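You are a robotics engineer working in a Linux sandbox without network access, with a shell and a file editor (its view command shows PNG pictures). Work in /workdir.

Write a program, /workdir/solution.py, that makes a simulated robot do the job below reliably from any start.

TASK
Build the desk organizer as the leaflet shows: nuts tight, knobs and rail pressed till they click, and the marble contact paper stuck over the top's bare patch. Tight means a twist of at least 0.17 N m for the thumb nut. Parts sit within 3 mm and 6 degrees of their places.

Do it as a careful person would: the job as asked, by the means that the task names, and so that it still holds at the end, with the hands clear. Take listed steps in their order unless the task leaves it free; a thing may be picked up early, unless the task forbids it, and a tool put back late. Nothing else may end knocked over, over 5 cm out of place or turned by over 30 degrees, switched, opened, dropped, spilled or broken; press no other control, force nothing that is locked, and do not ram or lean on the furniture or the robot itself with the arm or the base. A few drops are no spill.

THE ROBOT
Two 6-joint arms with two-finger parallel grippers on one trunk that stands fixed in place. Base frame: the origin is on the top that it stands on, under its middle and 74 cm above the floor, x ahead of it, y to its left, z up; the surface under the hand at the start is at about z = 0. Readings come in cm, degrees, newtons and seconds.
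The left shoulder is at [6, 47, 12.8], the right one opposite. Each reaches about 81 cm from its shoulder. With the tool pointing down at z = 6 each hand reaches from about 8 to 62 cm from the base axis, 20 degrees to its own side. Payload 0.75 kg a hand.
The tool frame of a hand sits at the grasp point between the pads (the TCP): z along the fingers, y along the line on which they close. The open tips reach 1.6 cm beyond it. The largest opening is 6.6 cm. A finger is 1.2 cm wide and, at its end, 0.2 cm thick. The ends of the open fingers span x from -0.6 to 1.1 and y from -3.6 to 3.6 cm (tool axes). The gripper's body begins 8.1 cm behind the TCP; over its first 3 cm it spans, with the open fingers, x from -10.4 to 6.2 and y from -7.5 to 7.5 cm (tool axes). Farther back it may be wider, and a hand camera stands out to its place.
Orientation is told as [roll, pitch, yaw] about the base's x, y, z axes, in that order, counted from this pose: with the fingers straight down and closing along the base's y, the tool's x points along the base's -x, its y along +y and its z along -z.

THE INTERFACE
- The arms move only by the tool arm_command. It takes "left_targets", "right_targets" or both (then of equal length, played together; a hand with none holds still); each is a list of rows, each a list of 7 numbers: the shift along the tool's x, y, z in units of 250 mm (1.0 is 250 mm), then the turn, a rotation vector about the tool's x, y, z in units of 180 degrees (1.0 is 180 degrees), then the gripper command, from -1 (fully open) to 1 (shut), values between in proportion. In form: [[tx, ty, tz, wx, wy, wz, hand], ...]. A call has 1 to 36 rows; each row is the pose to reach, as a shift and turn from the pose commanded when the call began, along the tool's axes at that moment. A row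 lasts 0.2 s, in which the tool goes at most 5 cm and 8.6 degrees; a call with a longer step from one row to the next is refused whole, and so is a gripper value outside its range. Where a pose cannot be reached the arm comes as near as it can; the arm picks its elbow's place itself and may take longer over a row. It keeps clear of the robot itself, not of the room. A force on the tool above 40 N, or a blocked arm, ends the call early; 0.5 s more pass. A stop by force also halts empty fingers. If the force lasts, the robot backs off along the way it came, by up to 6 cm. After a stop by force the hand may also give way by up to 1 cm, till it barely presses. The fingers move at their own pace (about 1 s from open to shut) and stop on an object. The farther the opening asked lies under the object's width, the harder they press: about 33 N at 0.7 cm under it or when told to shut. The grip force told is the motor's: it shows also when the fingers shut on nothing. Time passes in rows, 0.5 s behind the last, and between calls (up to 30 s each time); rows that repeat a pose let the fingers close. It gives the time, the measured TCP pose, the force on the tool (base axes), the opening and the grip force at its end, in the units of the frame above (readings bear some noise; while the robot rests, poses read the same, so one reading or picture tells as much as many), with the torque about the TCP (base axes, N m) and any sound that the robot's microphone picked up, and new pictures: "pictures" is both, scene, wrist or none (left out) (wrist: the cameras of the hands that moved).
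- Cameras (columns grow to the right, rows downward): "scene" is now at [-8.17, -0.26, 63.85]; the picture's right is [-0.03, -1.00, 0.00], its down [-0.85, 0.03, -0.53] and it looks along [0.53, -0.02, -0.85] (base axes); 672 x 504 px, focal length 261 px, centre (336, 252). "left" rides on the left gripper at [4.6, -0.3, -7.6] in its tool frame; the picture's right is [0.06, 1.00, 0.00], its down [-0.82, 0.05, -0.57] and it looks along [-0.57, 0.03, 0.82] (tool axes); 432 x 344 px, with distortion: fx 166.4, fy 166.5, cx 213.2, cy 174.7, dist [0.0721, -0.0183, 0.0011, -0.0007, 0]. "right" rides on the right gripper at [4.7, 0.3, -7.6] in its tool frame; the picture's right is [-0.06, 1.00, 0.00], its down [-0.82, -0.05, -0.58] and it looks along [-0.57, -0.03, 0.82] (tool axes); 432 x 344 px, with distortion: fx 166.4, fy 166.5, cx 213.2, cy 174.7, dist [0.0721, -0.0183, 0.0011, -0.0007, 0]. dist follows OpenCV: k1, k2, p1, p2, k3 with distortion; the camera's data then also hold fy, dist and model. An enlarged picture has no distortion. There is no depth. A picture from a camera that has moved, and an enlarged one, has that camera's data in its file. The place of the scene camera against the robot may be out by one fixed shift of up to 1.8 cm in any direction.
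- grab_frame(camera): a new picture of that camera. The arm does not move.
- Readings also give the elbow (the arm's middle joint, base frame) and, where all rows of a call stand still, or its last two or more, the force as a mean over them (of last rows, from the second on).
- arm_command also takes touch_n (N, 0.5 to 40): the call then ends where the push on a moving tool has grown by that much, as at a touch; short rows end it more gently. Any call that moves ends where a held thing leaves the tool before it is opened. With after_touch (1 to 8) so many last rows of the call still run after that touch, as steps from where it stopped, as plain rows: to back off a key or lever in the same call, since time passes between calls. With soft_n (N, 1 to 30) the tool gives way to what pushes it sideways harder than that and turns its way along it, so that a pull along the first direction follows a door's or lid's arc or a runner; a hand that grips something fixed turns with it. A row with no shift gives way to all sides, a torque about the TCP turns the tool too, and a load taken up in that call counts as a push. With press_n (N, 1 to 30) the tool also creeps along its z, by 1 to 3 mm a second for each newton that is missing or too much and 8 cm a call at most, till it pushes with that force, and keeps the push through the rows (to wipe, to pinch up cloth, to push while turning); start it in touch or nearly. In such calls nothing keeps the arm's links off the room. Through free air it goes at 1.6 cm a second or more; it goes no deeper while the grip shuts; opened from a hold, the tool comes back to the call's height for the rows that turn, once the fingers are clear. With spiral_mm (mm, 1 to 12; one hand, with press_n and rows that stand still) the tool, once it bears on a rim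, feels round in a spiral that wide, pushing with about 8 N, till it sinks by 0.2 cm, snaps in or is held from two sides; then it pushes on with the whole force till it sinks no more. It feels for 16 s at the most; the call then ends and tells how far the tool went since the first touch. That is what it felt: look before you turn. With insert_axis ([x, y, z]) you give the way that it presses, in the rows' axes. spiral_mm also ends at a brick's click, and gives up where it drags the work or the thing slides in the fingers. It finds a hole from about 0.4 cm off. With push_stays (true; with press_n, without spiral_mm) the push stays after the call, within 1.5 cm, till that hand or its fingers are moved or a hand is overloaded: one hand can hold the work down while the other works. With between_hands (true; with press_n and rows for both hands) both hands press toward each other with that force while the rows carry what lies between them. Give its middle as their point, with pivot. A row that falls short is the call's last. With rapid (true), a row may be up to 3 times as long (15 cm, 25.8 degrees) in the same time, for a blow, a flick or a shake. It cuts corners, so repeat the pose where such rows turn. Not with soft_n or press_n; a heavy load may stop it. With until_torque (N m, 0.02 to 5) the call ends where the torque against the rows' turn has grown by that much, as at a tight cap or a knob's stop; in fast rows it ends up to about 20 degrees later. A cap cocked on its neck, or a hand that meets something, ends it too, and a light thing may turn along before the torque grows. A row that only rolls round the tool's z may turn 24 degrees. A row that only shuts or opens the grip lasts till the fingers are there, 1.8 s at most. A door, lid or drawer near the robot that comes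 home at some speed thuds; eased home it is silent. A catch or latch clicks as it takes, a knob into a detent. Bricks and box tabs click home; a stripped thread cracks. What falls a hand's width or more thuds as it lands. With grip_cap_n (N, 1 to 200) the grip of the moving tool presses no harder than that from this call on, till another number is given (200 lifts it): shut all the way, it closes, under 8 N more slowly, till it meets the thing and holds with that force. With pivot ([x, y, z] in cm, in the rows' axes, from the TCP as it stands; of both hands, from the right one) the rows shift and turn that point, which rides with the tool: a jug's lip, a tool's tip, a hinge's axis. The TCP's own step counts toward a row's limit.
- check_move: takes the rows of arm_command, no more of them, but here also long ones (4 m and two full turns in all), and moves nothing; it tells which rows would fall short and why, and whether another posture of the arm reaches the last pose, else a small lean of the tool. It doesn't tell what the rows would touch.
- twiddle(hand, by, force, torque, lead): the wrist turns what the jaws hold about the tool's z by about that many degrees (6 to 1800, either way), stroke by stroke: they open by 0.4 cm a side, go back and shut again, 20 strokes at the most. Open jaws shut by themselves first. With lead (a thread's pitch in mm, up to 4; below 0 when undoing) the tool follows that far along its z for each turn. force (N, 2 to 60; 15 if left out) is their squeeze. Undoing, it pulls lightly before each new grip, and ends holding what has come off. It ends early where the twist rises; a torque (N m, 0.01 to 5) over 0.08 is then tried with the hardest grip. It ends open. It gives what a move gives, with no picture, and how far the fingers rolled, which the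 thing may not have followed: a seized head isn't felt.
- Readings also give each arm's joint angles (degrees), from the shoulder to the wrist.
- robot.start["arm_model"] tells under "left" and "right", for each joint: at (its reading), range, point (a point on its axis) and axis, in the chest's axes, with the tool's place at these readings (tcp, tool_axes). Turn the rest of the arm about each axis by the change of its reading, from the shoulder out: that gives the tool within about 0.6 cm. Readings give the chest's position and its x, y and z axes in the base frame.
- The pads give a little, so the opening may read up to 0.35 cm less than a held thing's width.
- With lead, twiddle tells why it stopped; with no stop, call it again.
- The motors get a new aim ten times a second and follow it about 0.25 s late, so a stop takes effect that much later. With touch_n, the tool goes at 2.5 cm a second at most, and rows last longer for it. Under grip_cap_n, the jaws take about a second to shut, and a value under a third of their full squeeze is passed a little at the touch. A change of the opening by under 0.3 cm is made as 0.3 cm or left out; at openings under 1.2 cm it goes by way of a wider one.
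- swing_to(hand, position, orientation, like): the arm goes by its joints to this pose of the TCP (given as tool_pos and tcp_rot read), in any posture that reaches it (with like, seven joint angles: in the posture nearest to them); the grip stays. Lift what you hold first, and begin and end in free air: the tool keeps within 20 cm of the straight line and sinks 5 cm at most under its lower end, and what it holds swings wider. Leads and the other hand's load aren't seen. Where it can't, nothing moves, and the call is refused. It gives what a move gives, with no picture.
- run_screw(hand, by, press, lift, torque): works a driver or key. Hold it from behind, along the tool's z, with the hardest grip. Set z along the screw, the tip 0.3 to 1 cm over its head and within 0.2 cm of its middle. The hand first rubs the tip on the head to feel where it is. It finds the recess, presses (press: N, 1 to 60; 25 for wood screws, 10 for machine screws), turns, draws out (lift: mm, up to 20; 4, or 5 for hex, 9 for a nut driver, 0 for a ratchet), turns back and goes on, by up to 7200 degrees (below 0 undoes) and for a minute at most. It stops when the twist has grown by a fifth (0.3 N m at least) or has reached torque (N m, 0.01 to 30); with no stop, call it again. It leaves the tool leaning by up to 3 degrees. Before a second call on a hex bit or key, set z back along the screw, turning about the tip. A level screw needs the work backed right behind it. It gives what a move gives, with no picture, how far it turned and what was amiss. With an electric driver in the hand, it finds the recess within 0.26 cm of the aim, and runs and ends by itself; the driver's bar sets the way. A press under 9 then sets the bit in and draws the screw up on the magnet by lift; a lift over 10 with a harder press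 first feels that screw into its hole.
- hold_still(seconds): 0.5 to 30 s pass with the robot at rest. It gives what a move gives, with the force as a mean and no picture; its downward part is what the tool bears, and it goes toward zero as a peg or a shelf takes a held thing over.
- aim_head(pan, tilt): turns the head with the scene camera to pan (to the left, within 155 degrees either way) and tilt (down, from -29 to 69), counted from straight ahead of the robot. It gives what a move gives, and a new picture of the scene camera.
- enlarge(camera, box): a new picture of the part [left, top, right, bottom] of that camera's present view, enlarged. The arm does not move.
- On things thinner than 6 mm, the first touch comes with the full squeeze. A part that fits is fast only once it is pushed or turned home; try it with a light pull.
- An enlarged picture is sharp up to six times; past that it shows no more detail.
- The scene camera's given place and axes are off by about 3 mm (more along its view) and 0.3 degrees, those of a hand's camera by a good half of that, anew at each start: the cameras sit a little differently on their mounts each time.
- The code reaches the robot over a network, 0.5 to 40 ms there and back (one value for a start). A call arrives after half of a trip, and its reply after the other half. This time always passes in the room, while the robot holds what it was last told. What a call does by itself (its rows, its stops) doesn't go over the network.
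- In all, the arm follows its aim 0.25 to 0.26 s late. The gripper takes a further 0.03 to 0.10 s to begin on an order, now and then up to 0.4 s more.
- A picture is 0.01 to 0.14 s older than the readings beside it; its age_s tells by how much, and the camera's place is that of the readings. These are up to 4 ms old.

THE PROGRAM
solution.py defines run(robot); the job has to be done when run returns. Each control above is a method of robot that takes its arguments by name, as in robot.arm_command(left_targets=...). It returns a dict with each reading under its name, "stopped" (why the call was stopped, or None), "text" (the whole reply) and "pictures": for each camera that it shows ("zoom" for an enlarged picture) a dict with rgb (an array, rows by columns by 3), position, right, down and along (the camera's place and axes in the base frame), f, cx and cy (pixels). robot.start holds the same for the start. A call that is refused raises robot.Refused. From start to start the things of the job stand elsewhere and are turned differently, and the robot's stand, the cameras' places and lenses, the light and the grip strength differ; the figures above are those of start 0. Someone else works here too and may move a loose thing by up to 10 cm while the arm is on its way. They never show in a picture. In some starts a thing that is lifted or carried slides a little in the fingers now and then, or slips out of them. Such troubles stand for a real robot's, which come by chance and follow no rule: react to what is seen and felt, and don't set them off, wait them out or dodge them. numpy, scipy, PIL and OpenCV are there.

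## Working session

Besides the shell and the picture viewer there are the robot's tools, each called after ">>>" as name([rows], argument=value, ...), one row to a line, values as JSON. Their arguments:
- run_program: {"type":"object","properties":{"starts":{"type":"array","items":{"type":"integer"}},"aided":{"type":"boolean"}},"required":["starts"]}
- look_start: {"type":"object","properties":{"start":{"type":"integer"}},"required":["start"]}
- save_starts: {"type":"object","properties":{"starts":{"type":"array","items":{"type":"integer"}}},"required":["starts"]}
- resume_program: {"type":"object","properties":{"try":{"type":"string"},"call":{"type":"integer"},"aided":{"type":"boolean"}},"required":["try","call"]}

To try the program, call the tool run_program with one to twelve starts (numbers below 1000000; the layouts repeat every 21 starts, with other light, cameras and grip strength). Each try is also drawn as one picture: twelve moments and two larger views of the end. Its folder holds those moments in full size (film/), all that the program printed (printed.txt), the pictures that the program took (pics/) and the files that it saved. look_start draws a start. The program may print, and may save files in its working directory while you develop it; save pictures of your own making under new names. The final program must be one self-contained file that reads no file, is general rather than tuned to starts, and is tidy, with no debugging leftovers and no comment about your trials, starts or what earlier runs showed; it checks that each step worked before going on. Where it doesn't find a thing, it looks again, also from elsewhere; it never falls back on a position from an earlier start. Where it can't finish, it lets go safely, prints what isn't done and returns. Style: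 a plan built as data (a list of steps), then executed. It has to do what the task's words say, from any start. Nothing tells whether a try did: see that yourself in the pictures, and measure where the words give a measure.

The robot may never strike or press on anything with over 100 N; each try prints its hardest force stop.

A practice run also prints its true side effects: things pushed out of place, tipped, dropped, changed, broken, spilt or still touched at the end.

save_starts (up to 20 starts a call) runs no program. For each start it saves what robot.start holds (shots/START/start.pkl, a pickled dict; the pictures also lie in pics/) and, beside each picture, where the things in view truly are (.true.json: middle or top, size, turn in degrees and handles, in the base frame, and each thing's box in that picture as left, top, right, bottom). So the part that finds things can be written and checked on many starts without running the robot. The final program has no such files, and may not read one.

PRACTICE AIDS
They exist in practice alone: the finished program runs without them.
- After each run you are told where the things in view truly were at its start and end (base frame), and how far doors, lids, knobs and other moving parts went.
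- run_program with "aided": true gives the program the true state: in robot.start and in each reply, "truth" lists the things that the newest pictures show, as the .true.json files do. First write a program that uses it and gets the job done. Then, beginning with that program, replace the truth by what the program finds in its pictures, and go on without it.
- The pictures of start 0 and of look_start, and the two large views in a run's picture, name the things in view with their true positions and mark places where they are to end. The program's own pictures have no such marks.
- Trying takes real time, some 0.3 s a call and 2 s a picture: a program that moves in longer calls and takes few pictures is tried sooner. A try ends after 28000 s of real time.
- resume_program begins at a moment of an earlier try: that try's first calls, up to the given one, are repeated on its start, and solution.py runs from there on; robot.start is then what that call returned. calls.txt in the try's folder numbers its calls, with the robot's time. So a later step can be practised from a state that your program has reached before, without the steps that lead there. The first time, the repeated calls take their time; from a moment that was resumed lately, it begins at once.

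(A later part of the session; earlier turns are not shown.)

```bash
cd /workdir; cat src/f_plan.py src/g_skills.py
```

```text
from e_survey import *


# ----------------------------------------------------------------------------
# Ways to hold each part, and the choice among them.
# ----------------------------------------------------------------------------

@dataclass(eq=False)
class Hold:
    """The tool's pose in a part's frame, the part's width there, and how far the fingers open for it."""
    tool: np.ndarray
    width: float
    opening: float
    cost: float


def fan(point, inward, closing, width, play, leans, cost=0.0):
    """Holds with the pads at a point of a part, leaning about the line on which they close."""
    return [Hold(frame(point, rotation(lean * closing) @ inward, side * closing) @ pose(-PAD), width,
                 min(width + play, OPEN), cost + (lean / 45) ** 2) for lean in leans for side in (-1, 1)]


def touches(point, way, leans):
    """Shut fingers with their tips on a point of a part, which they are to push along way."""
    holds = []
    for lean, spin, roll in itertools.product(leans, spins(12), spins(4)):
        T = frame(point, way, np.roll(way, 1)) @ spin @ turn(EY, lean) @ roll
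        reach = 0.45 * abs(way @ T[:3, 0]) + 0.2 * abs(way @ T[:3, 1])
        holds.append(Hold(pose(-reach * way) @ T @ pose(-TIP), 0.0, 0.0, (lean / 45) ** 2))
    return holds


LEANS = range(-60, 61, 15)
BASE_DROOP = 2.6
WALL_LEAN = 18
NUT_HOLD = Hold(frame([0, 0, 2.2], -EZ, EY), 2.5, 3.8, 0.0)
HOLDS = {
    "base": fan([MIDDLE + STUD_X, 0, 2.8], -EZ, EX, 0.6, 2.0, [0]),
    "upright": [h for x in (-2.5, 0, 2.5) for h in fan([x, 0, 1.5], -EZ, EY, 0.8, 1.4, LEANS, 0.5 * abs(x))],
    "back": [h for x in (-4, 4) for h in fan([x, 0, 1.8], -EZ, EY, 0.4, 0.9, LEANS)],
    "top": [h for x in (-4, 0, 4) for h in fan([x, 4.6, 0], -EY, EZ, 0.8, 0.8, LEANS, 0.1 * abs(x))],
    "nut": [NUT_HOLD] + fan([0, 0, 1.55], -EZ, EY, 2.5, 1.5, (15, 30, 45, 60), 0.5),
    "paper": [Hold(shift(6.3, 0, 0.15) @ turn(EY, -bend) @ flat_pose(0.8, -2.8, yaw) @ h.tool, 0.1, 1.4 + bend / 28,
                   ((yaw - 70) / 45) ** 2)
              for bend in (25, 35) for yaw in (45, 60, 75, 90, 105) for h in fan([0, 0, 0], EY, EZ, 0, 0, [0])],
    "rail": [h for x in (-4, 0, 4) for h in fan([x, 0, 3.8], -EZ, EY, 0.6, 1.6, LEANS, 0.2 * abs(x))]
    + [h for x in (-4, 0, 4) for k in (-1, 1) for lean in LEANS
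       for h in fan([x, k * (0.8 * np.cos(np.radians(lean)) + 0.5 * np.sin(np.radians(abs(lean))) - 0.35), 3.8],
                    -k * EY, EZ, 0.6, 1.6, [lean], 1 + 0.2 * abs(x))]
    + [h for x in (-7, 7) for k in (-1, 1) for h in fan([x, 0.45 * k, 2.1], -k * EY, EX, 0.6, 1.6, [0], 4)],
    "drawer": fan([0, 0, 4.2], -EZ, EY, 4.7, 1.8, LEANS) + fan([0, 1.3, 4.4], -EY, EZ, 0.9, 1.2, range(-45, 46, 15))
    + [h for x in (-3.3, 3.3) for h in fan([x, 0.8, 1.0], -EY, EX, 0.4, 1.4, (20, 30, 40), 1.5)],
    "knob": fan([0, 0, 2.15], -EZ, EY, 1.8, 1.5, (0, 15, 30, 45, 55))[:-1],
    "tall cup": fan([0, 0, 7.6], -EZ, EY, 4.4, 1.2, range(0, 61, 15)),
    "short cup": fan([0, 0, 3.3], -EZ, EY, 4.4, 1.2, range(0, 61, 15)),
}
ALIKE = {kind: spins(24 if kind in ROUND else 2 if kind in ("upright", "back", "rail") else 1) for kind in SHAPES}
UP = [shift(z=1.5), shift(z=3.5)]


def page(angle):
    """The paper turned up about its far edge."""
    return turn_about(PAPER_EDGE, EX, -angle)


# The hand peels the paper off its block by one end, and draws it onto the top from beyond the other end.
PEEL = [shift(-2, 0, 3.5), shift(-7.5, 0, 13), shift(-7.5, 0, 19)]
TRAIL = [page(15) @ shift(x, 0, z) @ turn_about(6.3 * EX, EY, flatter)
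         for x, z, flatter in ((0, 0, 0), (-4, 2, 0), (-9, 5, 8), (-14, 8, 15), (-18, 9.5, 20), (-18, 17, 25))]
EXITS = {"base": [shift(z=3), shift(z=7)], "paper": PEEL}
# Where, counted from its seat, a part is let go, and the moves by which it comes there.
ENTRIES = {
    **dict.fromkeys(("upright", "back"), (spins(1), [shift(z=2.8) @ turn(EY, dip) @ turn_about(-2.8 * EZ, EX, -WALL_LEAN)
                                                     for dip in (-6, 6)] + [shift(z=3.5)])),
    "top": ([shift(z=1.2) @ turn(EX, 11)], UP),
    "paper": ([shift(-0.1 - steeper / 100, 0, 1.8) @ turn_about(6.3 * EX, EY, -steeper) for steeper in (0, 12, 24)], TRAIL),
    "drawer": ([shift(0, 0.15, out) for out in (4.0, 4.5, 6.2)], [shift(z=3.5), shift(z=7.5)]),
}


@dataclass(eq=False)
class Site:
    """Poses in which a part may be taken or left, the best first, and the moves by which it goes from there."""
    places: list
    way: list = field(default_factory=lambda: UP)
    holds: list = None
    beside: bool = False


def take_site(part):
    return Site([part.pose], [part.pose @ move @ inv(part.pose) for move in EXITS.get(part.kind, ())] or UP)


def seat_site(kind, place):
    offsets, way = ENTRIES.get(kind, (spins(1), UP))
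    return Site([place @ offset for offset in offsets], [place @ move @ inv(place) for move in way],
                HOLDS[kind][:1 if kind == "nut" else None])


@dataclass(eq=False)
class Stop:
    """An arm with a part at the place where it takes or leaves it, and the loose parts that are in its way."""
    arm: Arm
    hold: Hold
    place: np.ndarray
    spin: np.ndarray
    way: list
    q: np.ndarray
    cost: float
    blockers: list = None
    path: list = None

    @property
    def tool(self):
        return self.place @ self.hold.tool

    def shadow(self):
        """Boxes over the part of the desk that the arm comes close to."""
        points = np.concatenate([self.arm.body(q, hand_points(OPEN)[0])[0] for q in self.path])
        cells = np.unique((points[points[:, 2] < 15, :2] / 4).round(), axis=0)
        return [(shift(*cell), np.array([5.0, 5.0, 40.0])) for cell in 4 * cells]


def strain(arm, q):
    """How awkward a posture is: near a limit, stretched out, with a straight or twisted wrist."""
    return (max(1 - arm.kin.slack(q) / 25, 0) + max(2.5 - q[2] / 20, 0) + max(2.5 - abs(q[4]) / 10, 0)
            + (q[3] / 130) ** 2 + (q[5] / 250) ** 2 + 0.5 * (q[4] < 0))


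def best_stop(desk, arm, part, hold, site, limit):
    """The easiest way for an arm to have a part in this hold at a site, or None if all cost more than limit."""
    stops = [Stop(arm, hold, place @ spin, spin, site.way, q, strain(arm, q) + rank / len(site.places))
             for rank, place in enumerate(site.places) for spin in (ALIKE[part.kind] if hold.width else spins(1))
             for q in arm.postures(place @ spin @ hold.tool) if q[4] > 0 or part.kind != "paper"]
    best = None
    for stop in sorted(stops, key=lambda stop: stop.cost):
        if stop.cost >= limit:
            break
        path = stop.path = [stop.q]
        for T in [stop.tool @ shift(z=-3)] + [move @ stop.tool for move in stop.way]:
            path.append(None if path[-1] is None else arm.solve(T, path[-1], 100 if part.kind == "paper" else 60))
        if path[-1] is None:
            continue
        stop.cost += 5 * ramp(min(q[2] for q in path), 36, 22) ** 2
        rooms = {}
        load = part.bulk(inv(hold.tool)) if part.seat is None and gap(stop.place, part.pose)[0] > 0.1 else None
        for piece in (path[:1], path[1:]):
            found = list(desk.clearances(arm, piece, hold.opening, None, [part], site.beside).items())
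            if load is not None:
                fixed = [other for other in desk.parts if other is part or other.seat is not None or other.kind not in SMALL]
                found += [(other, room - 1) for other, room in desk.clearances(arm, piece, hold.opening, load, fixed, False).items() if other]
            for other, room in found:
                rooms[other] = min(room, rooms.get(other, room))
            stop.blockers = [other for other, room in rooms.items() if room < 0.1]
            if not set(stop.blockers) <= set(desk.loose(*SMALL)):
                break
        else:
            stop.cost += 2 * ramp(min(room for room in rooms.values() if room >= 0.1), 0.9, 0.1) + 4 * len(stop.blockers)
            if stop.cost < limit:
                best, limit = stop, stop.cost - 0.15
    return best


def all_stops(desk, part, site, arms, leeway):
    """The best stop for each arm and hold, as far as it comes within leeway of the very best."""
    stops, limit = [], 18.0
    for hold, arm in itertools.product(sorted(site.holds or HOLDS[part.kind], key=lambda hold: hold.cost), arms):
        stop = hold.cost < limit and best_stop(desk, arm, part, hold, site, limit - hold.cost)
        if stop:
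            stop.cost += hold.cost
            stops.append(stop)
            limit = min(limit, stop.cost + leeway)
    return sorted(stops, key=lambda stop: stop.cost)


def free_spots(desk, part, near, count, avoid=()):
    """Sites on the bare desk where a part can be put down, those first that are nearest to all the points near."""
    spots = SPOTS + EZ
    places, halves = (np.array(column) for column in zip(*desk.blocks(part), *desk.fixtures, *avoid))
    rooms = np.array([distances(spot[None], places, halves).min() for spot in spots]) - np.ptp(BULK[part.kind], axis=0).min() / 2
    costs = np.max([norm(spots[:, :2] - point[:2], axis=1) for point in near], axis=0) + 10 * ramp(rooms, 8, 1)
    turns = [spin @ stance for stance in STANCES.get(part.kind, spins(1)) for spin in spins(1 if part.kind in ROUND else 18)]
    sites, open_ = [], (rooms > 2.3) & ~behind_boxes(spots, desk.scene_pose()[:3, 3], desk.blocks(part))
    while open_.any() and len(sites) < count:
        spot = spots[np.argmin(np.where(open_, costs, np.inf))]
        free = [T for T in shift(*spot[:2]) @ turns if distances(part.bulk(T), places, halves).min() > 2.0]
        sites += [Site(free)] if free else []
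        open_ &= norm(spots - spot, axis=1) > (4 + len(sites) / 3 if free else 2)
    return sites


def direct_leg(desk, part, takes, end):
    """The cost of the best way from one of the takes straight to the end, and its two stops."""
    best = (25.0, None, None)
    for take in takes:
        leave = take.hold in end.holds and best_stop(desk, take.arm, part, take.hold, end, best[0] - take.cost - 0.15)
        if leave:
            best = (take.cost + leave.cost, take, leave)
    return best


def best_leg(desk, part, end):
    """The cost of taking a part to the end, the first two stops of that route, and whether they are all."""
    @functools.cache
    def spots(*arms):
        return free_spots(desk, part, [arm.kin.shoulder * [1, 0.25, 0] + 8 * EX for arm in arms], 8)

    @functools.cache
    def halt(stop, spot, k=None):
        """A stop with the same arm and hold at a free spot, or at one of its places."""
        return best_stop(desk, stop.arm, part, stop.hold, spot if k is None else Site([spot.places[k]]), 4.0)

    takes = all_stops(desk, part, take_site(part), desk.arms, 9.0)
    best = (*direct_leg(desk, part, takes, end), True)
    leaves = all_stops(desk, part, end, desk.arms, 4.0) if best[0] > 4.5 and part.kind in (*SMALL, "base") else []
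    for take, leave in sorted(itertools.product(takes, leaves), key=lambda pair: pair[0].cost + pair[1].cost):
        cost = take.cost + leave.cost + 3.0
        for spot in spots(take.arm, leave.arm) if cost + 1.5 < best[0] else ():
            for k in range(len(spot.places)) if cost + 1.5 < best[0] and halt(take, spot) and halt(leave, spot) else ():
                down = halt(leave, spot, k) and halt(take, spot, k)
                if down and cost + down.cost + halt(leave, spot, k).cost < best[0]:
                    best = (cost + down.cost + halt(leave, spot, k).cost, take, down, False)
    return best
from f_plan import *


# ----------------------------------------------------------------------------
# Taking parts up, carrying them, and lining them up with their seats.
# ----------------------------------------------------------------------------

def approach(desk, stop, T, opening=None):
    """Travels to a pose in free air next to a stop; the hand returns there if anything goes wrong."""
    path = stop.arm.follow([T], stop.q)
    if path is None:
        raise Trouble(f"the {stop.arm.name} arm does not reach that far")
    desk.travel(stop.arm, path[-1], opening, rest=1)
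    stop.arm.exit = T


def pick(desk, part, stop):
    arm, hold = stop.arm, stop.hold
    desk.put(part, stop.place)
    desk.retire(arm.partner)
    approach(desk, stop, stop.tool @ shift(z=-8 if part is desk.base else -3.5), min(hold.opening + 1.5, OPEN))
    if not desk.measure([desk.look(part.corners(), eye, 1.5) for eye in (arm, None)], {part: 1.0}):
        if part is not desk.base:
            desk.parts.remove(part)
            hunt(desk, desk.look(part.corners(), arm, 4), [arm, None], [part.kind])
        raise Trouble(f"the {part.kind} is not where it was")
    T = part.pose @ hold.tool
    arm.opening = hold.opening
    arm.move(T @ shift(z=-3), T, speed=6)
    arm.settle(T, PAD, tolerance(T[:3, 2], 0.08, 0.15, 0.7), 2)
    width = arm.grip(0.0)
    note('  gripped', part.kind, width, twist_of(inv(T) @ arm.tool))
    if abs(width - hold.width + 0.1) > 0.3:
        arm.grip(hold.opening)
        raise Trouble(f"the fingers missed the {part.kind}")
    part.grasp = twist(twist_of(inv(arm.tool) @ T) * [1, 0, 1, 0, 1, 0]) @ inv(hold.tool)
    if part is desk.base:
        part.grasp = turn_about(PAD, EX, -BASE_DROOP * hold.tool[1, 0]) @ part.grasp
    part.seat, arm.held, arm.hold, arm.exit = None, part, hold, stop.way[-1] @ T
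    arm.move(*(move @ T for move in stop.way), speed=6)


def let_go(desk, arm, part):
    """Opens the fingers, wider where there is room, and draws them back."""
    roomy = [opening for opening in np.minimum(arm.hold.opening + np.array([0.7, 1.4]), OPEN)
             if min(desk.clearances(arm, [arm.q], opening, but=[part]).values()) > 0.5]
    arm.held = arm.exit = None
    arm.grip(max(roomy, default=arm.hold.opening))
    arm.back_off(8 if part is desk.base else 3.5)


def set_down(desk, part, stop):
    arm = stop.arm
    approach(desk, stop, lifted(stop.tool, 7 if part is desk.base else 4))
    if not desk.measure([desk.look(part.corners(), eye, 1.5) for eye in (arm, None)], {part: 1.3}):
        raise Trouble(f"the {part.kind} is not in the hand")
    T = stop.place @ inv(part.grasp)
    arm.settle(lifted(T, 2), PAD, tolerance(EZ, 0.5, 0.5, 2), 2)
    arm.settle(lifted(T, 0.3), PAD, tolerance(EZ, 0.2, 0.1, 0.7), 3)
    arm.nudge(PAD, [-0.45 * EZ], tolerance(EZ, 0.03, 0.1, 0.7))
    let_go(desk, arm, part)
    desk.put(part, stop.place)


def work_space(place):
    """The box round the base, at this pose, that is to stay free of loose parts."""
    return place @ shift(y=-6), np.array([17.0, 15.0, 30.0])


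def park(desk, part, avoid):
    """Puts a part, held or not, on a free spot outside these boxes."""
    arm = desk.holder(part)
    takes = [] if arm else [take for take in all_stops(desk, part, take_site(part), desk.arms, 4) if not take.blockers]
    for spot, take in itertools.product(free_spots(desk, part, [part.pose[:3, 3]], 20, avoid), takes[:10] or [None]):
        down = (take or arm) and best_stop(desk, take.arm if take else arm, part, (take or arm).hold, spot, 5.0)
        if down and not down.blockers:
            note('park', part.kind, part.pose[:2, 3], down.place[:2, 3])
            if take:
                pick(desk, part, take)
            return set_down(desk, part, down)
    raise Trouble(f"the {part.kind} cannot be put out of the way")


def fetch(desk, kind, site):
    """Gets a loose part of this kind into a hold in which it can be left at the site. Gives the part and that stop."""
    avoid = [work_space(site.places[0] if kind == "base" else desk.base.pose)]
    for arm in desk.arms:
        if arm.held:
            fits = arm.held.kind == kind and arm.hold in site.holds
            leave = fits and best_stop(desk, arm, arm.held, arm.hold, site, 9.0)
            if leave and not leave.blockers:
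                return arm.held, leave
            park(desk, arm.held, avoid)
    if not desk.loose(kind):
        find(desk, kind)
    for _ in range(8):
        astray = [part for part in desk.loose(kind) if gap(part.pose, site.places[0])[0] < 4]
        legs = [(*best_leg(desk, part, site), part) for part in astray or desk.loose(kind)]
        cost, take, leave, direct, part = min(legs, key=lambda leg: leg[0], default=[None] * 5)
        if take is None:
            raise Trouble(f"no {kind} is in sight and within reach")
        note('leg', kind, direct, take.arm.name, cost, take.hold.cost, take.q, leave.q, [p.kind for p in take.blockers + leave.blockers])
        if take.blockers or leave.blockers:
            park(desk, (take.blockers + leave.blockers)[0], avoid + take.shadow() + leave.shadow())
            continue
        pick(desk, part, take)
        if direct:
            return part, leave
        set_down(desk, part, leave)
    raise Trouble(f"the {kind} cannot be brought into a good hold")


def reach_for(desk, part, holds, way=(), arms=None, lead=np.eye(4)):
    """Brings an empty hand next to the easiest of these holds on a seated part, and gives that stop."""
    stops = all_stops(desk, part, Site([part.pose], list(way), holds, beside=bool(arms)), arms or desk.arms, 0.0)
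    if not stops:
        raise Trouble(f"the {part.kind} is out of reach")
    stop = stops[0]
    note('reach', part.kind, stop.arm.name, stop.cost, stop.q, [p.kind for p in stop.blockers])
    if not arms:
        for blocker in stop.blockers:
            park(desk, blocker, [work_space(desk.base.pose), *stop.shadow()])
        desk.retire(stop.arm.partner)
    approach(desk, stop, lead @ stop.tool @ shift(z=-3), stop.hold.opening)
    return stop


def press(arm, point, way, forces):
    """Pushes harder and harder till a snap has been heard, and eases off. Tells whether it has."""
    for force in forces:
        if "snap" not in arm.heard:
            reply = arm.push(point, force * way)
            note('  press', force, arm.tool[:3, 3], reply[arm.name + '_contact_force'], arm.heard)
    arm.push(point, 0 * way)
    return "snap" in arm.heard


class Fitting:
    """A part that is fetched and held before its seat on a host. Offsets count in the seat's axes."""

    def __init__(self, desk, kind, host, seat):
        site = seat_site(kind, host.pose @ seat)
        self.part, self.stop = fetch(desk, kind, site)
        self.desk, self.host, self.arm, self.seat = desk, host, self.stop.arm, seat @ self.stop.spin
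        self.helper, self.eyes, self.arm.heard = self.arm.partner, [self.arm, None], ""
        desk.retire(self.helper)
        approach(desk, self.stop, site.way[-1] @ self.stop.tool)

    @property
    def place(self):
        return self.host.pose @ self.seat

    def tool(self, offset=np.eye(4)):
        return self.place @ offset @ inv(self.part.grasp)

    def offset(self, point=(0, 0, 0)):
        return apply(inv(self.place) @ self.part.pose, point) - point

    def watch(self, points, side):
        """Lets the other hand look on as well, if it can."""
        self.focus = apply(self.place, points)
        if self.desk.watch(self.helper, self.focus, side, beside=self.stop.path[:3]):
            self.eyes[1] = self.helper

    def look(self, doubt=0.3, border=3.5):
        views = [self.desk.look(self.focus, eye, border) for eye in self.eyes]
        for doubt in (doubt, 1.0, 2.0):
            hosts = {self.host: 0.5 * doubt} if self.host.kind == "drawer" else {}
            if self.desk.measure(views, {self.desk.base: 0.5 * doubt, **hosts, self.part: doubt}):
                return note('  seen', twist_of(inv(self.place) @ self.part.pose))
        raise Trouble(f"the {self.part.kind} or its seat is not to be seen")

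    def line_up(self, offset, across, angle=0.6, point=(0, 0, 0)):
        T = self.tool(offset)
        if gap(T, self.arm.tool)[0] > 0.35:
            self.arm.move(T, speed=5)
        self.arm.settle(T, apply(self.part.grasp, point), tolerance(self.place[:3, 2], across, 0.1, angle))
        note('  lined', twist_of(inv(self.place @ offset) @ self.part.pose))

    def hover(self, height, across=0.035, angle=0.6, border=3.5):
        """Holds the part that high over its seat, lined up by eye."""
        self.arm.move(self.tool(shift(z=height + 0.8)), rest=1)
        self.watch(self.part.corners(shift(z=height)), self.place[:3, 0] if self.part.kind == "rail" else self.arm.tool[:3, 1])
        for doubt in (1.3, 0.3):
            self.look(doubt, border)
            self.line_up(shift(z=height), across, angle)

    def feel_in(self, rim, depth, wiggle=0.0):
        """Lowers the part along its z onto the rim of its hole and circles there till it has sunk by depth."""
        axes, tip = self.place[:3, :3], self.part.grasp[:3, 3]
        weights = tolerance(axes[:, 2], 0.03, 0.1, 0.3 if wiggle else 2.0)
        self.arm.nudge(tip, [axes[:, 2] * (rim - 0.5 - self.offset()[2])], weights)
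        for radius in (0.2, 0.3, 0.4, 0.5):
            note('  feel', self.offset())
            if self.offset()[2] < rim - depth:
                break
            home = -self.offset() * [1, 1, 0] - 0.1 * EZ
            angles = np.radians(np.arange(0, 361, 45))
            circle = [np.append(axes @ (home + radius * np.array([np.cos(a), np.sin(a), 0])),
                                wiggle * np.sin(2 * a) * axes[:, 2]) for a in angles]
            self.arm.nudge(tip, circle + [axes @ home], weights)
        note('  felt', self.offset())
        if self.offset()[2] > rim - depth:
            raise Trouble(f"the {self.part.kind} did not find its way in")

    def release(self, offset=np.eye(4)):
        """Notes that the part now rests on the organizer, this far from its seat."""
        self.arm.held = None
        self.part.seat = inv(self.desk.base.pose) @ self.place @ offset
        self.desk.set_base(self.desk.base.pose)

    def let_go(self, offset=np.eye(4)):
        self.release(offset)
        let_go(self.desk, self.arm, self.part)
```

```bash
cd /workdir; cat src/h_steps.py
```

```text
from g_skills import *


# ----------------------------------------------------------------------------
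# The steps of the leaflet.
# ----------------------------------------------------------------------------

TIGHT = 0.17
ROLL_FRICTION = 0.13


def survey(desk, _kind, _seat):
    """Finds the things on the desk, and calibrates the cameras and the arms on the base."""
    for arm in desk.arms:
        arm.swing(Arm.REST)
    desk.scene = desk.robot.aim_head(pan=0, tilt=55)["pictures"]["scene"]
    desk.parts = [desk.base]
    view = desk.overview()
    find_base(desk, view)
    desk.calibrate([])
    view.pose = desk.scene_pose()
    hunt(desk, view, [None], THINGS)
    desk.fixtures += [(pose(bag.pose[:3, 3]) @ place, half) for bag in desk.of_kind("bag") for place, half in SURROUNDINGS]
    desk.calibrate(desk.arms)
    if not desk.measure([desk.look(desk.base.corners())], {desk.base: 0.2}, 0.75):
        raise Trouble("the base has moved")


def best_base_pose(desk):
    """Where the base had best stand so that the arms can bring every part to it."""
    model = copy.copy(desk)
    model.base, roof = Part("base", desk.base.pose), Part("top", np.eye(4), TOP_SEAT)
    model.parts = furniture = desk.of_kind(*FURNITURE)
    places, halves = zip(*model.blocks(), *desk.fixtures)
    jobs = [(step, part, all_stops(model, part, take_site(part), desk.arms, 9.0))
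            for step in PLAN if step.bring in (fit_wall, fit_top, lay_paper, fit_rail) for part in desk.of_kind(step.kind)[:1]]

    def guess(T):
        room = distances(desk.base.corners(T), places, halves).min()
        return norm([(T[0, 3] - 30) / 5, (T[1, 3] - 1) / 8]) + 2 * ramp(room, 2.5, 0) ** 2 + 30 * (room < 0.7)

    def trial(T):
        model.parts = [*furniture, model.base, roof]
        model.set_base(T)
        fronts = [all_stops(model, Part(step.kind, lifted(T, 99)), seat_site(step.kind, T @ step.seat), desk.arms, 0.0)
                  for step in PLAN if step.bring in (fit_drawer, fit_knob)]
        costs = [stops[0].cost / 2 if stops else 25 for stops in fronts]
        for step, part, takes in jobs:
            model.parts = [*furniture, model.base] + [roof] * (step.kind not in PANELS)
            costs.append(min(direct_leg(model, part, takes, seat_site(step.kind, T @ step.seat))[0], 9 if step.kind == "rail" else 25))
        note('trial', T[:2, 3], yaw_of(T), np.array(costs))
        return sum(costs) + (0 if T is desk.base.pose else 4 + guess(T) / 2 + abs(yaw_of(T) + 90) / 20)

    options = [(trial(desk.base.pose) + 20 * (abs(wrap(yaw_of(desk.base.pose) + 70)) > 45), desk.base.pose)]
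    for yaw in (-90, -75, -60, -45) if options[0][0] > 16 else ():
        T = min((flat_pose(x, y, yaw) for x in range(18, 35) for y in range(-12, 9)), key=guess)
        options.append((trial(T), T))
    return min(options, key=lambda option: option[0])[1]


def set_out_base(desk, kind, _seat):
    target = best_base_pose(desk)
    if target is not desk.base.pose:
        set_down(desk, *fetch(desk, kind, seat_site(kind, target)))
    desk.clear_view()
    if not desk.measure([desk.look(desk.base.corners(), border=2)], {desk.base: 1.5}):
        raise Trouble("the base is not where it was put")


def fit_wall(desk, kind, seat):
    """Dips one corner into the slot, draws it against the slot's side and then its end, and lowers the other corner."""
    job = Fitting(desk, kind, desk.base, seat)
    arm, half = job.arm, SHAPES[kind].boxes[0][1]
    signs = np.array([-1 if apply(job.stop.hold.tool, PAD)[0] > 0.5 else 1, np.sign(job.stop.spin[1, 1]), 1])
    corner = half * signs * [1, 1, -1]

    def tipped(x, y, z, lean, dip):
        return (pose(signs * [x, y, z + SLOT_DEPTH]) @ turn_about(corner, EY, signs[0] * dip)
                @ turn_about(corner, EX, -signs[1] * lean))

    # The long back panel turns level in the fingers as it goes down, so there the hand keeps some of its dip.
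    dip, (inset, slide, kept) = 4, (-0.3, 0.5, 0.0) if kind == "upright" else (-0.2, 0.55, 2.0)
    arm.move(job.tool(tipped(-0.45, inset, 1.5, WALL_LEAN, dip)), rest=1)
    job.watch(job.part.corners(shift(z=0.8)), job.place[:3, 1])
    for beyond, farther in ((0.3, 0.0), (0.45, 0.3), (0.2, -0.1), (0.35, 0.5)):
        for doubt, height in ((1.3, 0.5), (0.3, 0.2)):
            job.look(doubt)
            job.line_up(tipped(-0.45, inset, height, WALL_LEAN, dip), 0.08, point=corner)
        way = [(-0.45, inset, -0.3, WALL_LEAN, dip)] + [(-0.45, beyond, -0.5, WALL_LEAN, dip)] * 2 + [(-0.45, 0.15, -0.6, 1, dip)]
        way += [(slide + farther, 0, -0.5, 0, dip), (slide + farther, 0, -0.6 - 0.1 * kept, 0, (dip + kept) / 2)]
        way += [(x, 0, z - 0.2 * kept, 0, kept) for x, z in ((0.3, -0.8), (0.1, -0.95), (0.1, -0.7))]
        for point in way:
            arm.move(job.tool(tipped(*point)), speed=2)
            note('    way', point, (job.offset(corner) - SLOT_DEPTH * EZ) * signs)
        job.look(0.8)
        note('  down', job.offset(corner) * signs, job.offset(corner * [-1, 1, 1]) * signs)
        if max(job.offset(corner * [k, 1, 1])[2] for k in (-1, 1)) < 0.35:
            return job.let_go()
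        TRUTH(desk, kind)
        arm.move(lifted(arm.tool, 1.5), job.tool(tipped(-0.45, inset, 1.0, WALL_LEAN, dip)), rest=1, speed=4)
    raise Trouble(f"the {kind} does not go into its slot")


def dab(desk, top, spots, depth=0.4):
    """Presses the shut fingertips on these spots of the top, one after the other."""
    middle = np.append(np.mean(spots, axis=0), 0.4)
    moves = [pose(top.pose[:3, :3] @ (np.append(spot, 0.4) - middle)) for spot in spots]
    stop = reach_for(desk, top, touches(middle, -EZ, (0, 12, 24)),
                     [pose(1.15 * move[:3, 3] + EZ) for move in sorted(moves, key=lambda move: -norm(move[:3, 3]))[:4]])
    desk.measure([desk.look(top.corners(), eye) for eye in (stop.arm, None)], {desk.base: 0.6} | ({top: 0.5} if top.seat[2, 3] > ROOF - 0.2 else {}))
    stop.arm.move(*(lifted(move @ top.pose @ stop.hold.tool, height) for move in moves
                    for height in (0.6, 0.6, -depth, -depth, 0.6)), stop.arm.exit, speed=9, rest=1)
    return [desk.look(top.corners(), eye) for eye in (stop.arm, None)]


def fit_top(desk, kind, seat):
    """Threads the top onto the studs, front edge down, and lets it slide off the fingers."""
    job = Fitting(desk, kind, desk.base, seat)
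    job.arm.move(job.tool(shift(z=3.0) @ turn(EX, 8)), rest=1)
    job.watch(np.vstack([job.part.corners(shift(z=2.0)), desk.base.corners(inv(seat))]), job.place[:3, 0])
    job.eyes = [job.helper, None] if job.helper in job.eyes else [None]
    job.look(1.3)
    for radius in (0.08, 0.25, 0.4):
        job.line_up(shift(z=2.1) @ turn(EX, 8), 0.05, 0.3)
        job.look()
        job.line_up(shift(z=2.1) @ turn(EX, 8), 0.05, 0.3)
        circle = [pose(apply(spin, [radius, 0, 1.5])) @ turn(EX, 8) for spin in spins(8)]
        way = [shift(z=1.5) @ turn(EX, 8), *circle, shift(z=1.15) @ turn(EX, 10)]
        job.arm.move(*(job.tool(move) for move in way), speed=2)
        job.look(0.5)
        note('  studs', [job.offset(k * STUD_X * EX).round(2) for k in (-1, 1)])
        if max(job.offset(k * STUD_X * EX)[2] for k in (-1, 1)) < 1.6:
            return job.let_go(shift(z=0.4))
        job.arm.move(lifted(job.arm.tool, 1.2), speed=3, rest=1)
        job.look(0.8)
    raise Trouble("the top does not go onto the studs")


def seat_top(desk, kind, seat):
    top = desk.seated(kind, seat)
    TRUTH(desk, kind)
    views = dab(desk, top, [(0, 2), (-5, 0), (5, 0)], 0.5 + (top.seat - seat)[2, 3])
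    desk.put(top, desk.base.pose @ seat)
    desk.measure(views, {desk.base: 0.4, top: 0.4})


def regrip(arm, middle, angle):
    """Takes hold of a nut anew, with the wrist rolled to this angle."""
    if arm.width < 2.1:
        raise Trouble("the fingers came off the nut")
    arm.grip(NUT_HOLD.opening)
    arm.roll(angle - arm.rolled)
    arm.settle(frame(middle, -EZ, arm.tool[:3, 1]), np.zeros(3), tolerance(EZ, 0.1, 0.15, 1.5), 3)
    if arm.grip(0.0) < 2.1:
        raise Trouble("the fingers missed the nut")


def wind(arm, strokes):
    """Turns the nut between the fingers clockwise, in short bites once it resists. Tells whether it came up tight."""
    middle, free, bites = arm.tool[:3, 3].copy(), [ROLL_FRICTION] * 5, []
    for _ in range(strokes):
        regrip(arm, middle, 90 * (len(bites) % 2) - 160)
        middle[2] = max(middle[2] - 0.07, ROOF + NUT_HOLD.tool[2, 3] - 0.1)
        if bites:
            middle[:2] = arm.tool[:2, 3]
        while arm.rolled < 125:
            torque = arm.roll(39.5)[arm.name + "_torque"][2]
            if torque > np.median(free) + 0.7 * TIGHT:
                bites.append(torque - np.median(free))
                note('  bite', arm.name, arm.rolled, np.median(free), bites[-1], arm.width, arm.tool[:3, 3] - middle, arm.heard)
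                break
            free = [*free, torque][:13]
        if np.greater(bites, 1.15 * TIGHT).sum() >= 6:
            return True
    return False


def start_nut(desk, kind, seat):
    """Sets a nut on its stud and runs it most of the way down; one nut tightened alone would lever the top up."""
    job = Fitting(desk, kind, desk.base, seat)
    job.hover(STUD_TOP - ROOF + 0.2, border=5)
    job.feel_in(STUD_TOP - ROOF, 0.3)
    job.release(shift(z=0.2))
    wind(job.arm, 4)
    job.let_go(shift(z=0.2))


def tighten_nuts(desk, kind, _seat):
    """Each hand takes a nut. While one turns, the other holds the organizer, with its long side turned away."""
    nuts, angles = sorted(desk.of_kind(kind), key=lambda nut: -nut.pose[1, 3]), {}
    for arm, nut, other in zip(desk.arms, nuts, nuts[::-1]):
        desk.put(nut, pose(nut.pose[:3, 3]))
        reach_for(desk, nut, [NUT_HOLD], arms=[arm])
        desk.measure([desk.look(nut.corners(), eye, 5) for eye in (arm, None)], {desk.base: 0.5, nut: 0.5})
        x, y, _ = apply(inv(arm.tool), other.pose[:3, 3])
        arm.hold, angles[arm] = NUT_HOLD, np.clip(wrap(arm.rolled + np.degrees(np.arctan2(y, x))), -155, 155)
        arm.roll(angles[arm] - arm.rolled)
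        T = frame(apply(nut.pose, NUT_HOLD.tool[:3, 3]), -EZ, arm.tool[:3, 1])
        arm.exit = lifted(T, 3)
        arm.move(T, speed=4)
        arm.settle(T, np.zeros(3), tolerance(EZ, 0.06, 0.1, 1.0))
        arm.grip(0.0)
    for arm in desk.arms:
        middle = np.append(arm.tool[:2, 3], ROOF + NUT_HOLD.tool[2, 3])
        if not wind(arm, 25):
            raise Trouble("a nut does not come up tight")
        regrip(arm, middle, angles[arm])
    for arm, nut in zip(desk.arms, nuts):
        nut.seat[2, 3] = ROOF
        let_go(desk, arm, nut)


def lay_paper(desk, kind, seat):
    """Trails the sheet onto the top on its far edge, where the glue does not take, lines it up and lays it flat."""
    job = Fitting(desk, kind, desk.seated("top", TOP_SEAT), inv(TOP_SEAT) @ seat)
    arm = job.arm
    job.part.grasp = inv(lifted(job.stop.tool, -1.2)) @ job.place
    arm.move(*(job.tool(move) for move in TRAIL[::-1]), speed=6, rest=2)
    job.watch(job.part.corners(TRAIL[0]), EZ)
    job.eyes = [job.helper, None] if job.helper in job.eyes else [None]
    job.look(1.2)
    for _ in range(5):
        if max(norm(job.offset(PAPER_EDGE + x * EX)[:2]) for x in (-7, 7)) > 0.07:
            job.line_up(TRAIL[0], 0.035, 0.2, PAPER_EDGE)
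            job.look()
    TRUTH(desk, kind)
    arm.move(job.tool(page(7)), job.tool(page(-2)), speed=2, rest=4)
    TRUTH(desk, kind)
    job.release()
    arm.opening, arm.exit = 1.2, None
    arm.move(lifted(arm.tool, 0.2), rest=3)
    arm.back_off(3.5)


def smooth_paper(desk, _kind, _seat):
    """Dabs the sheet down all over, from the middle outwards."""
    spots = [(side * x, PATCH_Y + y) for side in (-1, 1) for x in np.linspace(0.8, 7, 5) for y in (-1.8, 1.8)]
    dab(desk, desk.seated("top", TOP_SEAT), spots)


def fit_rail(desk, kind, seat):
    """Sets the pegs into their holes. The bar slips in the fingers before they click, so the tips press on its collars."""
    job = Fitting(desk, kind, desk.seated("top", TOP_SEAT), inv(TOP_SEAT) @ seat)
    job.hover(PEG + 0.2, angle=0.25)
    job.feel_in(PEG, 0.22, wiggle=0.6)
    job.part.clicked = press(job.arm, PAD, -EZ, (8, 14))
    job.let_go(shift(z=0.1))


def click_rail(desk, kind, seat):
    rail = desk.seated(kind, seat)
    for x in (-7, 7, -7):
        if not rail.clicked:
            stop = reach_for(desk, rail, fan([x, 0, 1.95], -EZ, EY, 0.6, 1.6, (-12, 0, 12)))
            arm, arm.hold, arm.heard = stop.arm, stop.hold, ""
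            desk.measure([desk.look(rail.corners(), eye, 3) for eye in (arm, None)], {desk.base: 0.5})
            T = rail.pose @ stop.hold.tool
            arm.move(T, speed=5)
            arm.settle(T, TIP, tolerance(EZ, 0.06, 0.1, 1.5))
            arm.grip(0.0)
            rail.clicked = press(arm, TIP, -EZ, (20, 27, 33, 38, 43))
            let_go(desk, arm, rail)
    if not rail.clicked:
        raise Trouble("the rail did not click")


def fit_drawer(desk, kind, seat):
    """Steers one back corner into the bay, then the other, and slides the drawer in as far as the fingers allow."""
    job = Fitting(desk, kind, desk.base, seat)
    arm, corner = job.arm, np.array([3.5, 0, -4.85])
    arm.move(job.tool(shift(0, 0.5, 11.2)), rest=1)
    job.watch(job.part.corners(shift(z=8)), EZ)
    job.look(0.8)

    def steered(x, z, yaw):
        return shift(x, 0.3, z) @ turn_about(corner, EY, yaw)

    job.line_up(steered(-0.2, 10.1, 5), 0.06, point=corner)
    job.look()
    way = [(-0.2, 9.3, 5)] * 2 + [(0.15, 9.3, 5)] * 2 + [(0.15, 8.3, 4), (0.05, 7.3, 0)]
    end = (inv(job.place) @ job.stop.place)[2, 3]
    arm.move(*(job.tool(steered(*point)) for point in way), speed=2.5)
    job.look(0.4)
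    if job.offset()[2] > 8.2:
        raise Trouble("the drawer caught on its bay")
    arm.move(job.tool(shift(0, 0.15, end)), speed=4)
    job.let_go(shift(z=job.offset()[2]))


def shut_drawer(desk, kind, seat):
    """Pushes with the fingertips: upright while the drawer is far out, then slanting to get under the top's edge."""
    drawer, outward = desk.seated(kind, seat), -desk.base.pose[:3, 1]
    for height, leans, short in ((0.2, (60, 70), 2.2), (-1.3, (40, 50, 60), -0.3)):
        out = (inv(seat) @ drawer.seat)[2, 3]
        if short > 0 and out < short + 1:
            continue
        way = [pose((max(short, 0) - out) * outward), pose(outward)]
        stop = reach_for(desk, drawer, touches([0, height, 4.85], -EZ, leans), way, lead=pose(outward))
        desk.measure([desk.look(desk.base.corners(), eye) for eye in (stop.arm, None)], {desk.base: 0.5})
        T = desk.base.pose @ seat @ shift(z=short) @ stop.hold.tool
        stop.arm.move(pose(outward) @ drawer.pose @ stop.hold.tool, T, T, pose(outward) @ T, speed=4)
        stop.arm.back_off(3)
        desk.put(drawer, desk.base.pose @ seat @ shift(z=max(short + 0.3, 0)))


def fit_knob(desk, kind, seat):
    """Presses a knob into a drawer while the other hand holds the organizer down."""
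    drawer, top = desk.seated("drawer", seat), desk.of_kind("top")[0]
    job = Fitting(desk, kind, drawer, shift(z=4.85 - PEG))
    job.hover(PEG + 0.25, angle=1.0)
    stop = reach_for(desk, top, touches([seat[0, 3] - MIDDLE, 0.5, 0.4], -EZ, (0, 15, 30)), arms=[job.helper])
    job.helper.move(lifted(stop.tool, -0.1), speed=3)
    job.helper.push(TIP, -22 * EZ)
    job.eyes = [job.arm, None, job.helper]
    job.look()
    job.line_up(shift(z=PEG + 0.2), 0.035, 1.0)
    job.feel_in(PEG, 0.2)
    job.part.clicked = press(job.arm, job.part.grasp[:3, 3], -job.place[:3, 2], (5, 8, 11, 14, 17))
    job.look()
    if not job.part.clicked:
        raise Trouble("the knob did not click")
    job.let_go()
    job.helper.move(job.helper.exit)


def fit_cup(desk, kind, seat):
    job = Fitting(desk, kind, desk.base, seat)
    job.hover(DECK - seat[2, 3] + 0.2)
    job.feel_in(DECK - seat[2, 3], 0.25)
    job.let_go()


# ----------------------------------------------------------------------------
# The plan, and its execution.
# ----------------------------------------------------------------------------

@dataclass
class Step:
    """bring takes a part of this kind to its seat on the base, finish does the rest; then it may be so many cm proud."""
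    name: str
    kind: str = None
    seat: np.ndarray = None
    bring: object = None
    finish: object = None
    proud: float = 0.3


SIDES = (("left", -1), ("right", 1))
BAYS = [(side, shift(MIDDLE + 4 * k, -0.2, DECK + 2.35) @ turn(EX, 90)) for side, k in SIDES]
PLAN = [
    Step("look over the desk", finish=survey),
    Step("set out the base", "base", finish=set_out_base),
    *(Step(f"fit the {side} upright", "upright", flat_pose(MIDDLE + 8 * k, -0.4, -90 if k < 0 else 90, 3.8), fit_wall)
      for side, k in (("left", -1), ("middle", 0), ("right", 1))),
    Step("fit the back panel", "back", shift(MIDDLE, 4.9, 3.8), fit_wall),
    Step("lay the top on", "top", TOP_SEAT, fit_top, seat_top),
    *(Step(f"start the {side} nut", "nut", shift(MIDDLE + k * STUD_X, 0, ROOF), start_nut, proud=1.2) for side, k in SIDES),
    Step("tighten the nuts", "nut", finish=tighten_nuts),
    Step("stick the paper over the patch", "paper", shift(MIDDLE, PATCH_Y, ROOF), lay_paper, smooth_paper),
    Step("press the rail in", "rail", shift(MIDDLE, RAIL_Y, ROOF - PEG), fit_rail, click_rail),
    *(Step(f"slide the {side} drawer in", "drawer", bay, fit_drawer, shut_drawer) for side, bay in BAYS),
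    *(Step(f"press the {side} knob in", "knob", bay @ shift(z=4.85 - PEG), fit_knob) for side, bay in BAYS),
    Step("set the tall cup in", "tall cup", shift(12.5, 2.9, 1.0), fit_cup),
    Step("set the short cup in", "short cup", shift(12.5, -2.9, 1.0), fit_cup),
]


def misfit(part, seat):
    """How far a part is beside its seat and proud of it, and how much it is tilted."""
    off = inv(seat) @ part.seat
    return norm(off[:2, 3]), off[2, 3], angle_between(off[:3, 2], EZ)


def inspect(desk, step, proud):
    """Raises Trouble unless the step's part is seen in its seat. One that has missed it counts as loose again."""
    desk.clear_view()
    part = desk.seated(step.kind, step.seat)
    believed, limits = part.seat, (0.3 if part.kind == "paper" else 0.45, proud, 3 + 10 * proud)
    views = [desk.look(part.corners(), border=6)]
    fine = desk.measure(views, {desk.base: 0.6, part: 0.5}) and np.less(misfit(part, step.seat), limits).all()
    note('  sits', part.kind, np.array(misfit(part, step.seat)), part.support)
    desk.put(part, desk.base.pose @ believed)
    if fine:
        return
    for arm in desk.nearest_arms(part.corners()):
        if desk.watch(arm, part.corners(), desk.base.pose[:3, 0 if part.kind == "upright" else 1]):
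            views.append(desk.look(part.corners(), arm, 6))
            desk.retire(arm)
            break
    for seat, doubt in [(believed, 0.5)] + [(believed @ shift(z=out), 1.5) for out in (0, 2.5, 5)]:
        desk.put(part, desk.base.pose @ seat)
        if desk.measure(views, {desk.base: 0.6, part: doubt}):
            beside, above, tilt = misfit(part, step.seat)
            note('  sits2', part.kind, np.array(misfit(part, step.seat)), part.support)
            if np.less((beside, above, tilt), limits).all():
                return
            if part.kind != "paper" and not part.clicked and (beside > 0.6 or not step.finish):
                part.seat = None
            raise Trouble(f"the {part.kind} sits {10 * np.hypot(beside, above):.0f} mm and {tilt:.0f} degrees off its place")
    desk.parts.remove(part)
    find(desk, part.kind)
    if missing(desk, part.kind):
        desk.parts.append(part)
        desk.put(part, desk.base.pose @ believed)
    raise Trouble(f"the {part.kind} is not to be seen in its place")


def perform(desk, step):
    if step.kind:
        check_desk(desk)
    if step.bring and not desk.seated(step.kind, step.seat):
        step.bring(desk, step.kind, step.seat)
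    if step.bring and step.finish and step.kind != "paper":
        inspect(desk, step, 8.0)
    if step.finish:
        step.finish(desk, step.kind, step.seat)
    if step.bring:
        inspect(desk, step, step.proud)


def withdraw(desk):
    """Takes both hands out of the work, with whatever they still hold."""
    for arm in desk.arms:
        with contextlib.suppress(Trouble, desk.robot.Refused):
            if arm.held and arm.grip(0.0) < arm.hold.width / 2 - 0.1:
                if arm.held is not desk.base:
                    desk.parts.remove(arm.held)
                arm.held = None
            if not arm.held and arm.opening == 0 and arm.width > 0.2:
                arm.grip(min(arm.width + 1.2, OPEN))
            if arm.exit is not None:
                arm.move(arm.exit, speed=4)
    with contextlib.suppress(Trouble, desk.robot.Refused):
        desk.clear_view()


def attempt(desk, step):
    """Tries a step a few times. Gives what was wrong in the end, or None once it is done."""
    flaws = []
    while len(flaws) < (2 if step.bring and not step.finish and desk.seated(step.kind, step.seat) else 5):
        try:
            perform(desk, step)
            return None
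        except (Trouble, ValueError, desk.robot.Refused) as flaw:
            FAILED(desk, step, flaw)
            flaws.append(flaw)
        finally:
            withdraw(desk)
    return flaws[-1]


def empty_hands(desk):
    """Puts down whatever the hands still hold."""
    for arm in desk.arms:
        if arm.held:
            with contextlib.suppress(Trouble, desk.robot.Refused):
                park(desk, arm.held, [])
            withdraw(desk)


def run(robot):
    desk = Desk(robot)
    for k, step in enumerate(PLAN):
        flaw = attempt(desk, step)
        if flaw:
            print(f"Not done: {step.name} ({flaw}).")
        if flaw and not (step.bring and desk.seated(step.kind, step.seat)):
            empty_hands(desk)
            for later in PLAN[k + 1:]:
                print(f"Not done: {later.name}.")
            return


def SNAP(*_):
    pass


TRUTH = FAILED = SNAP
```

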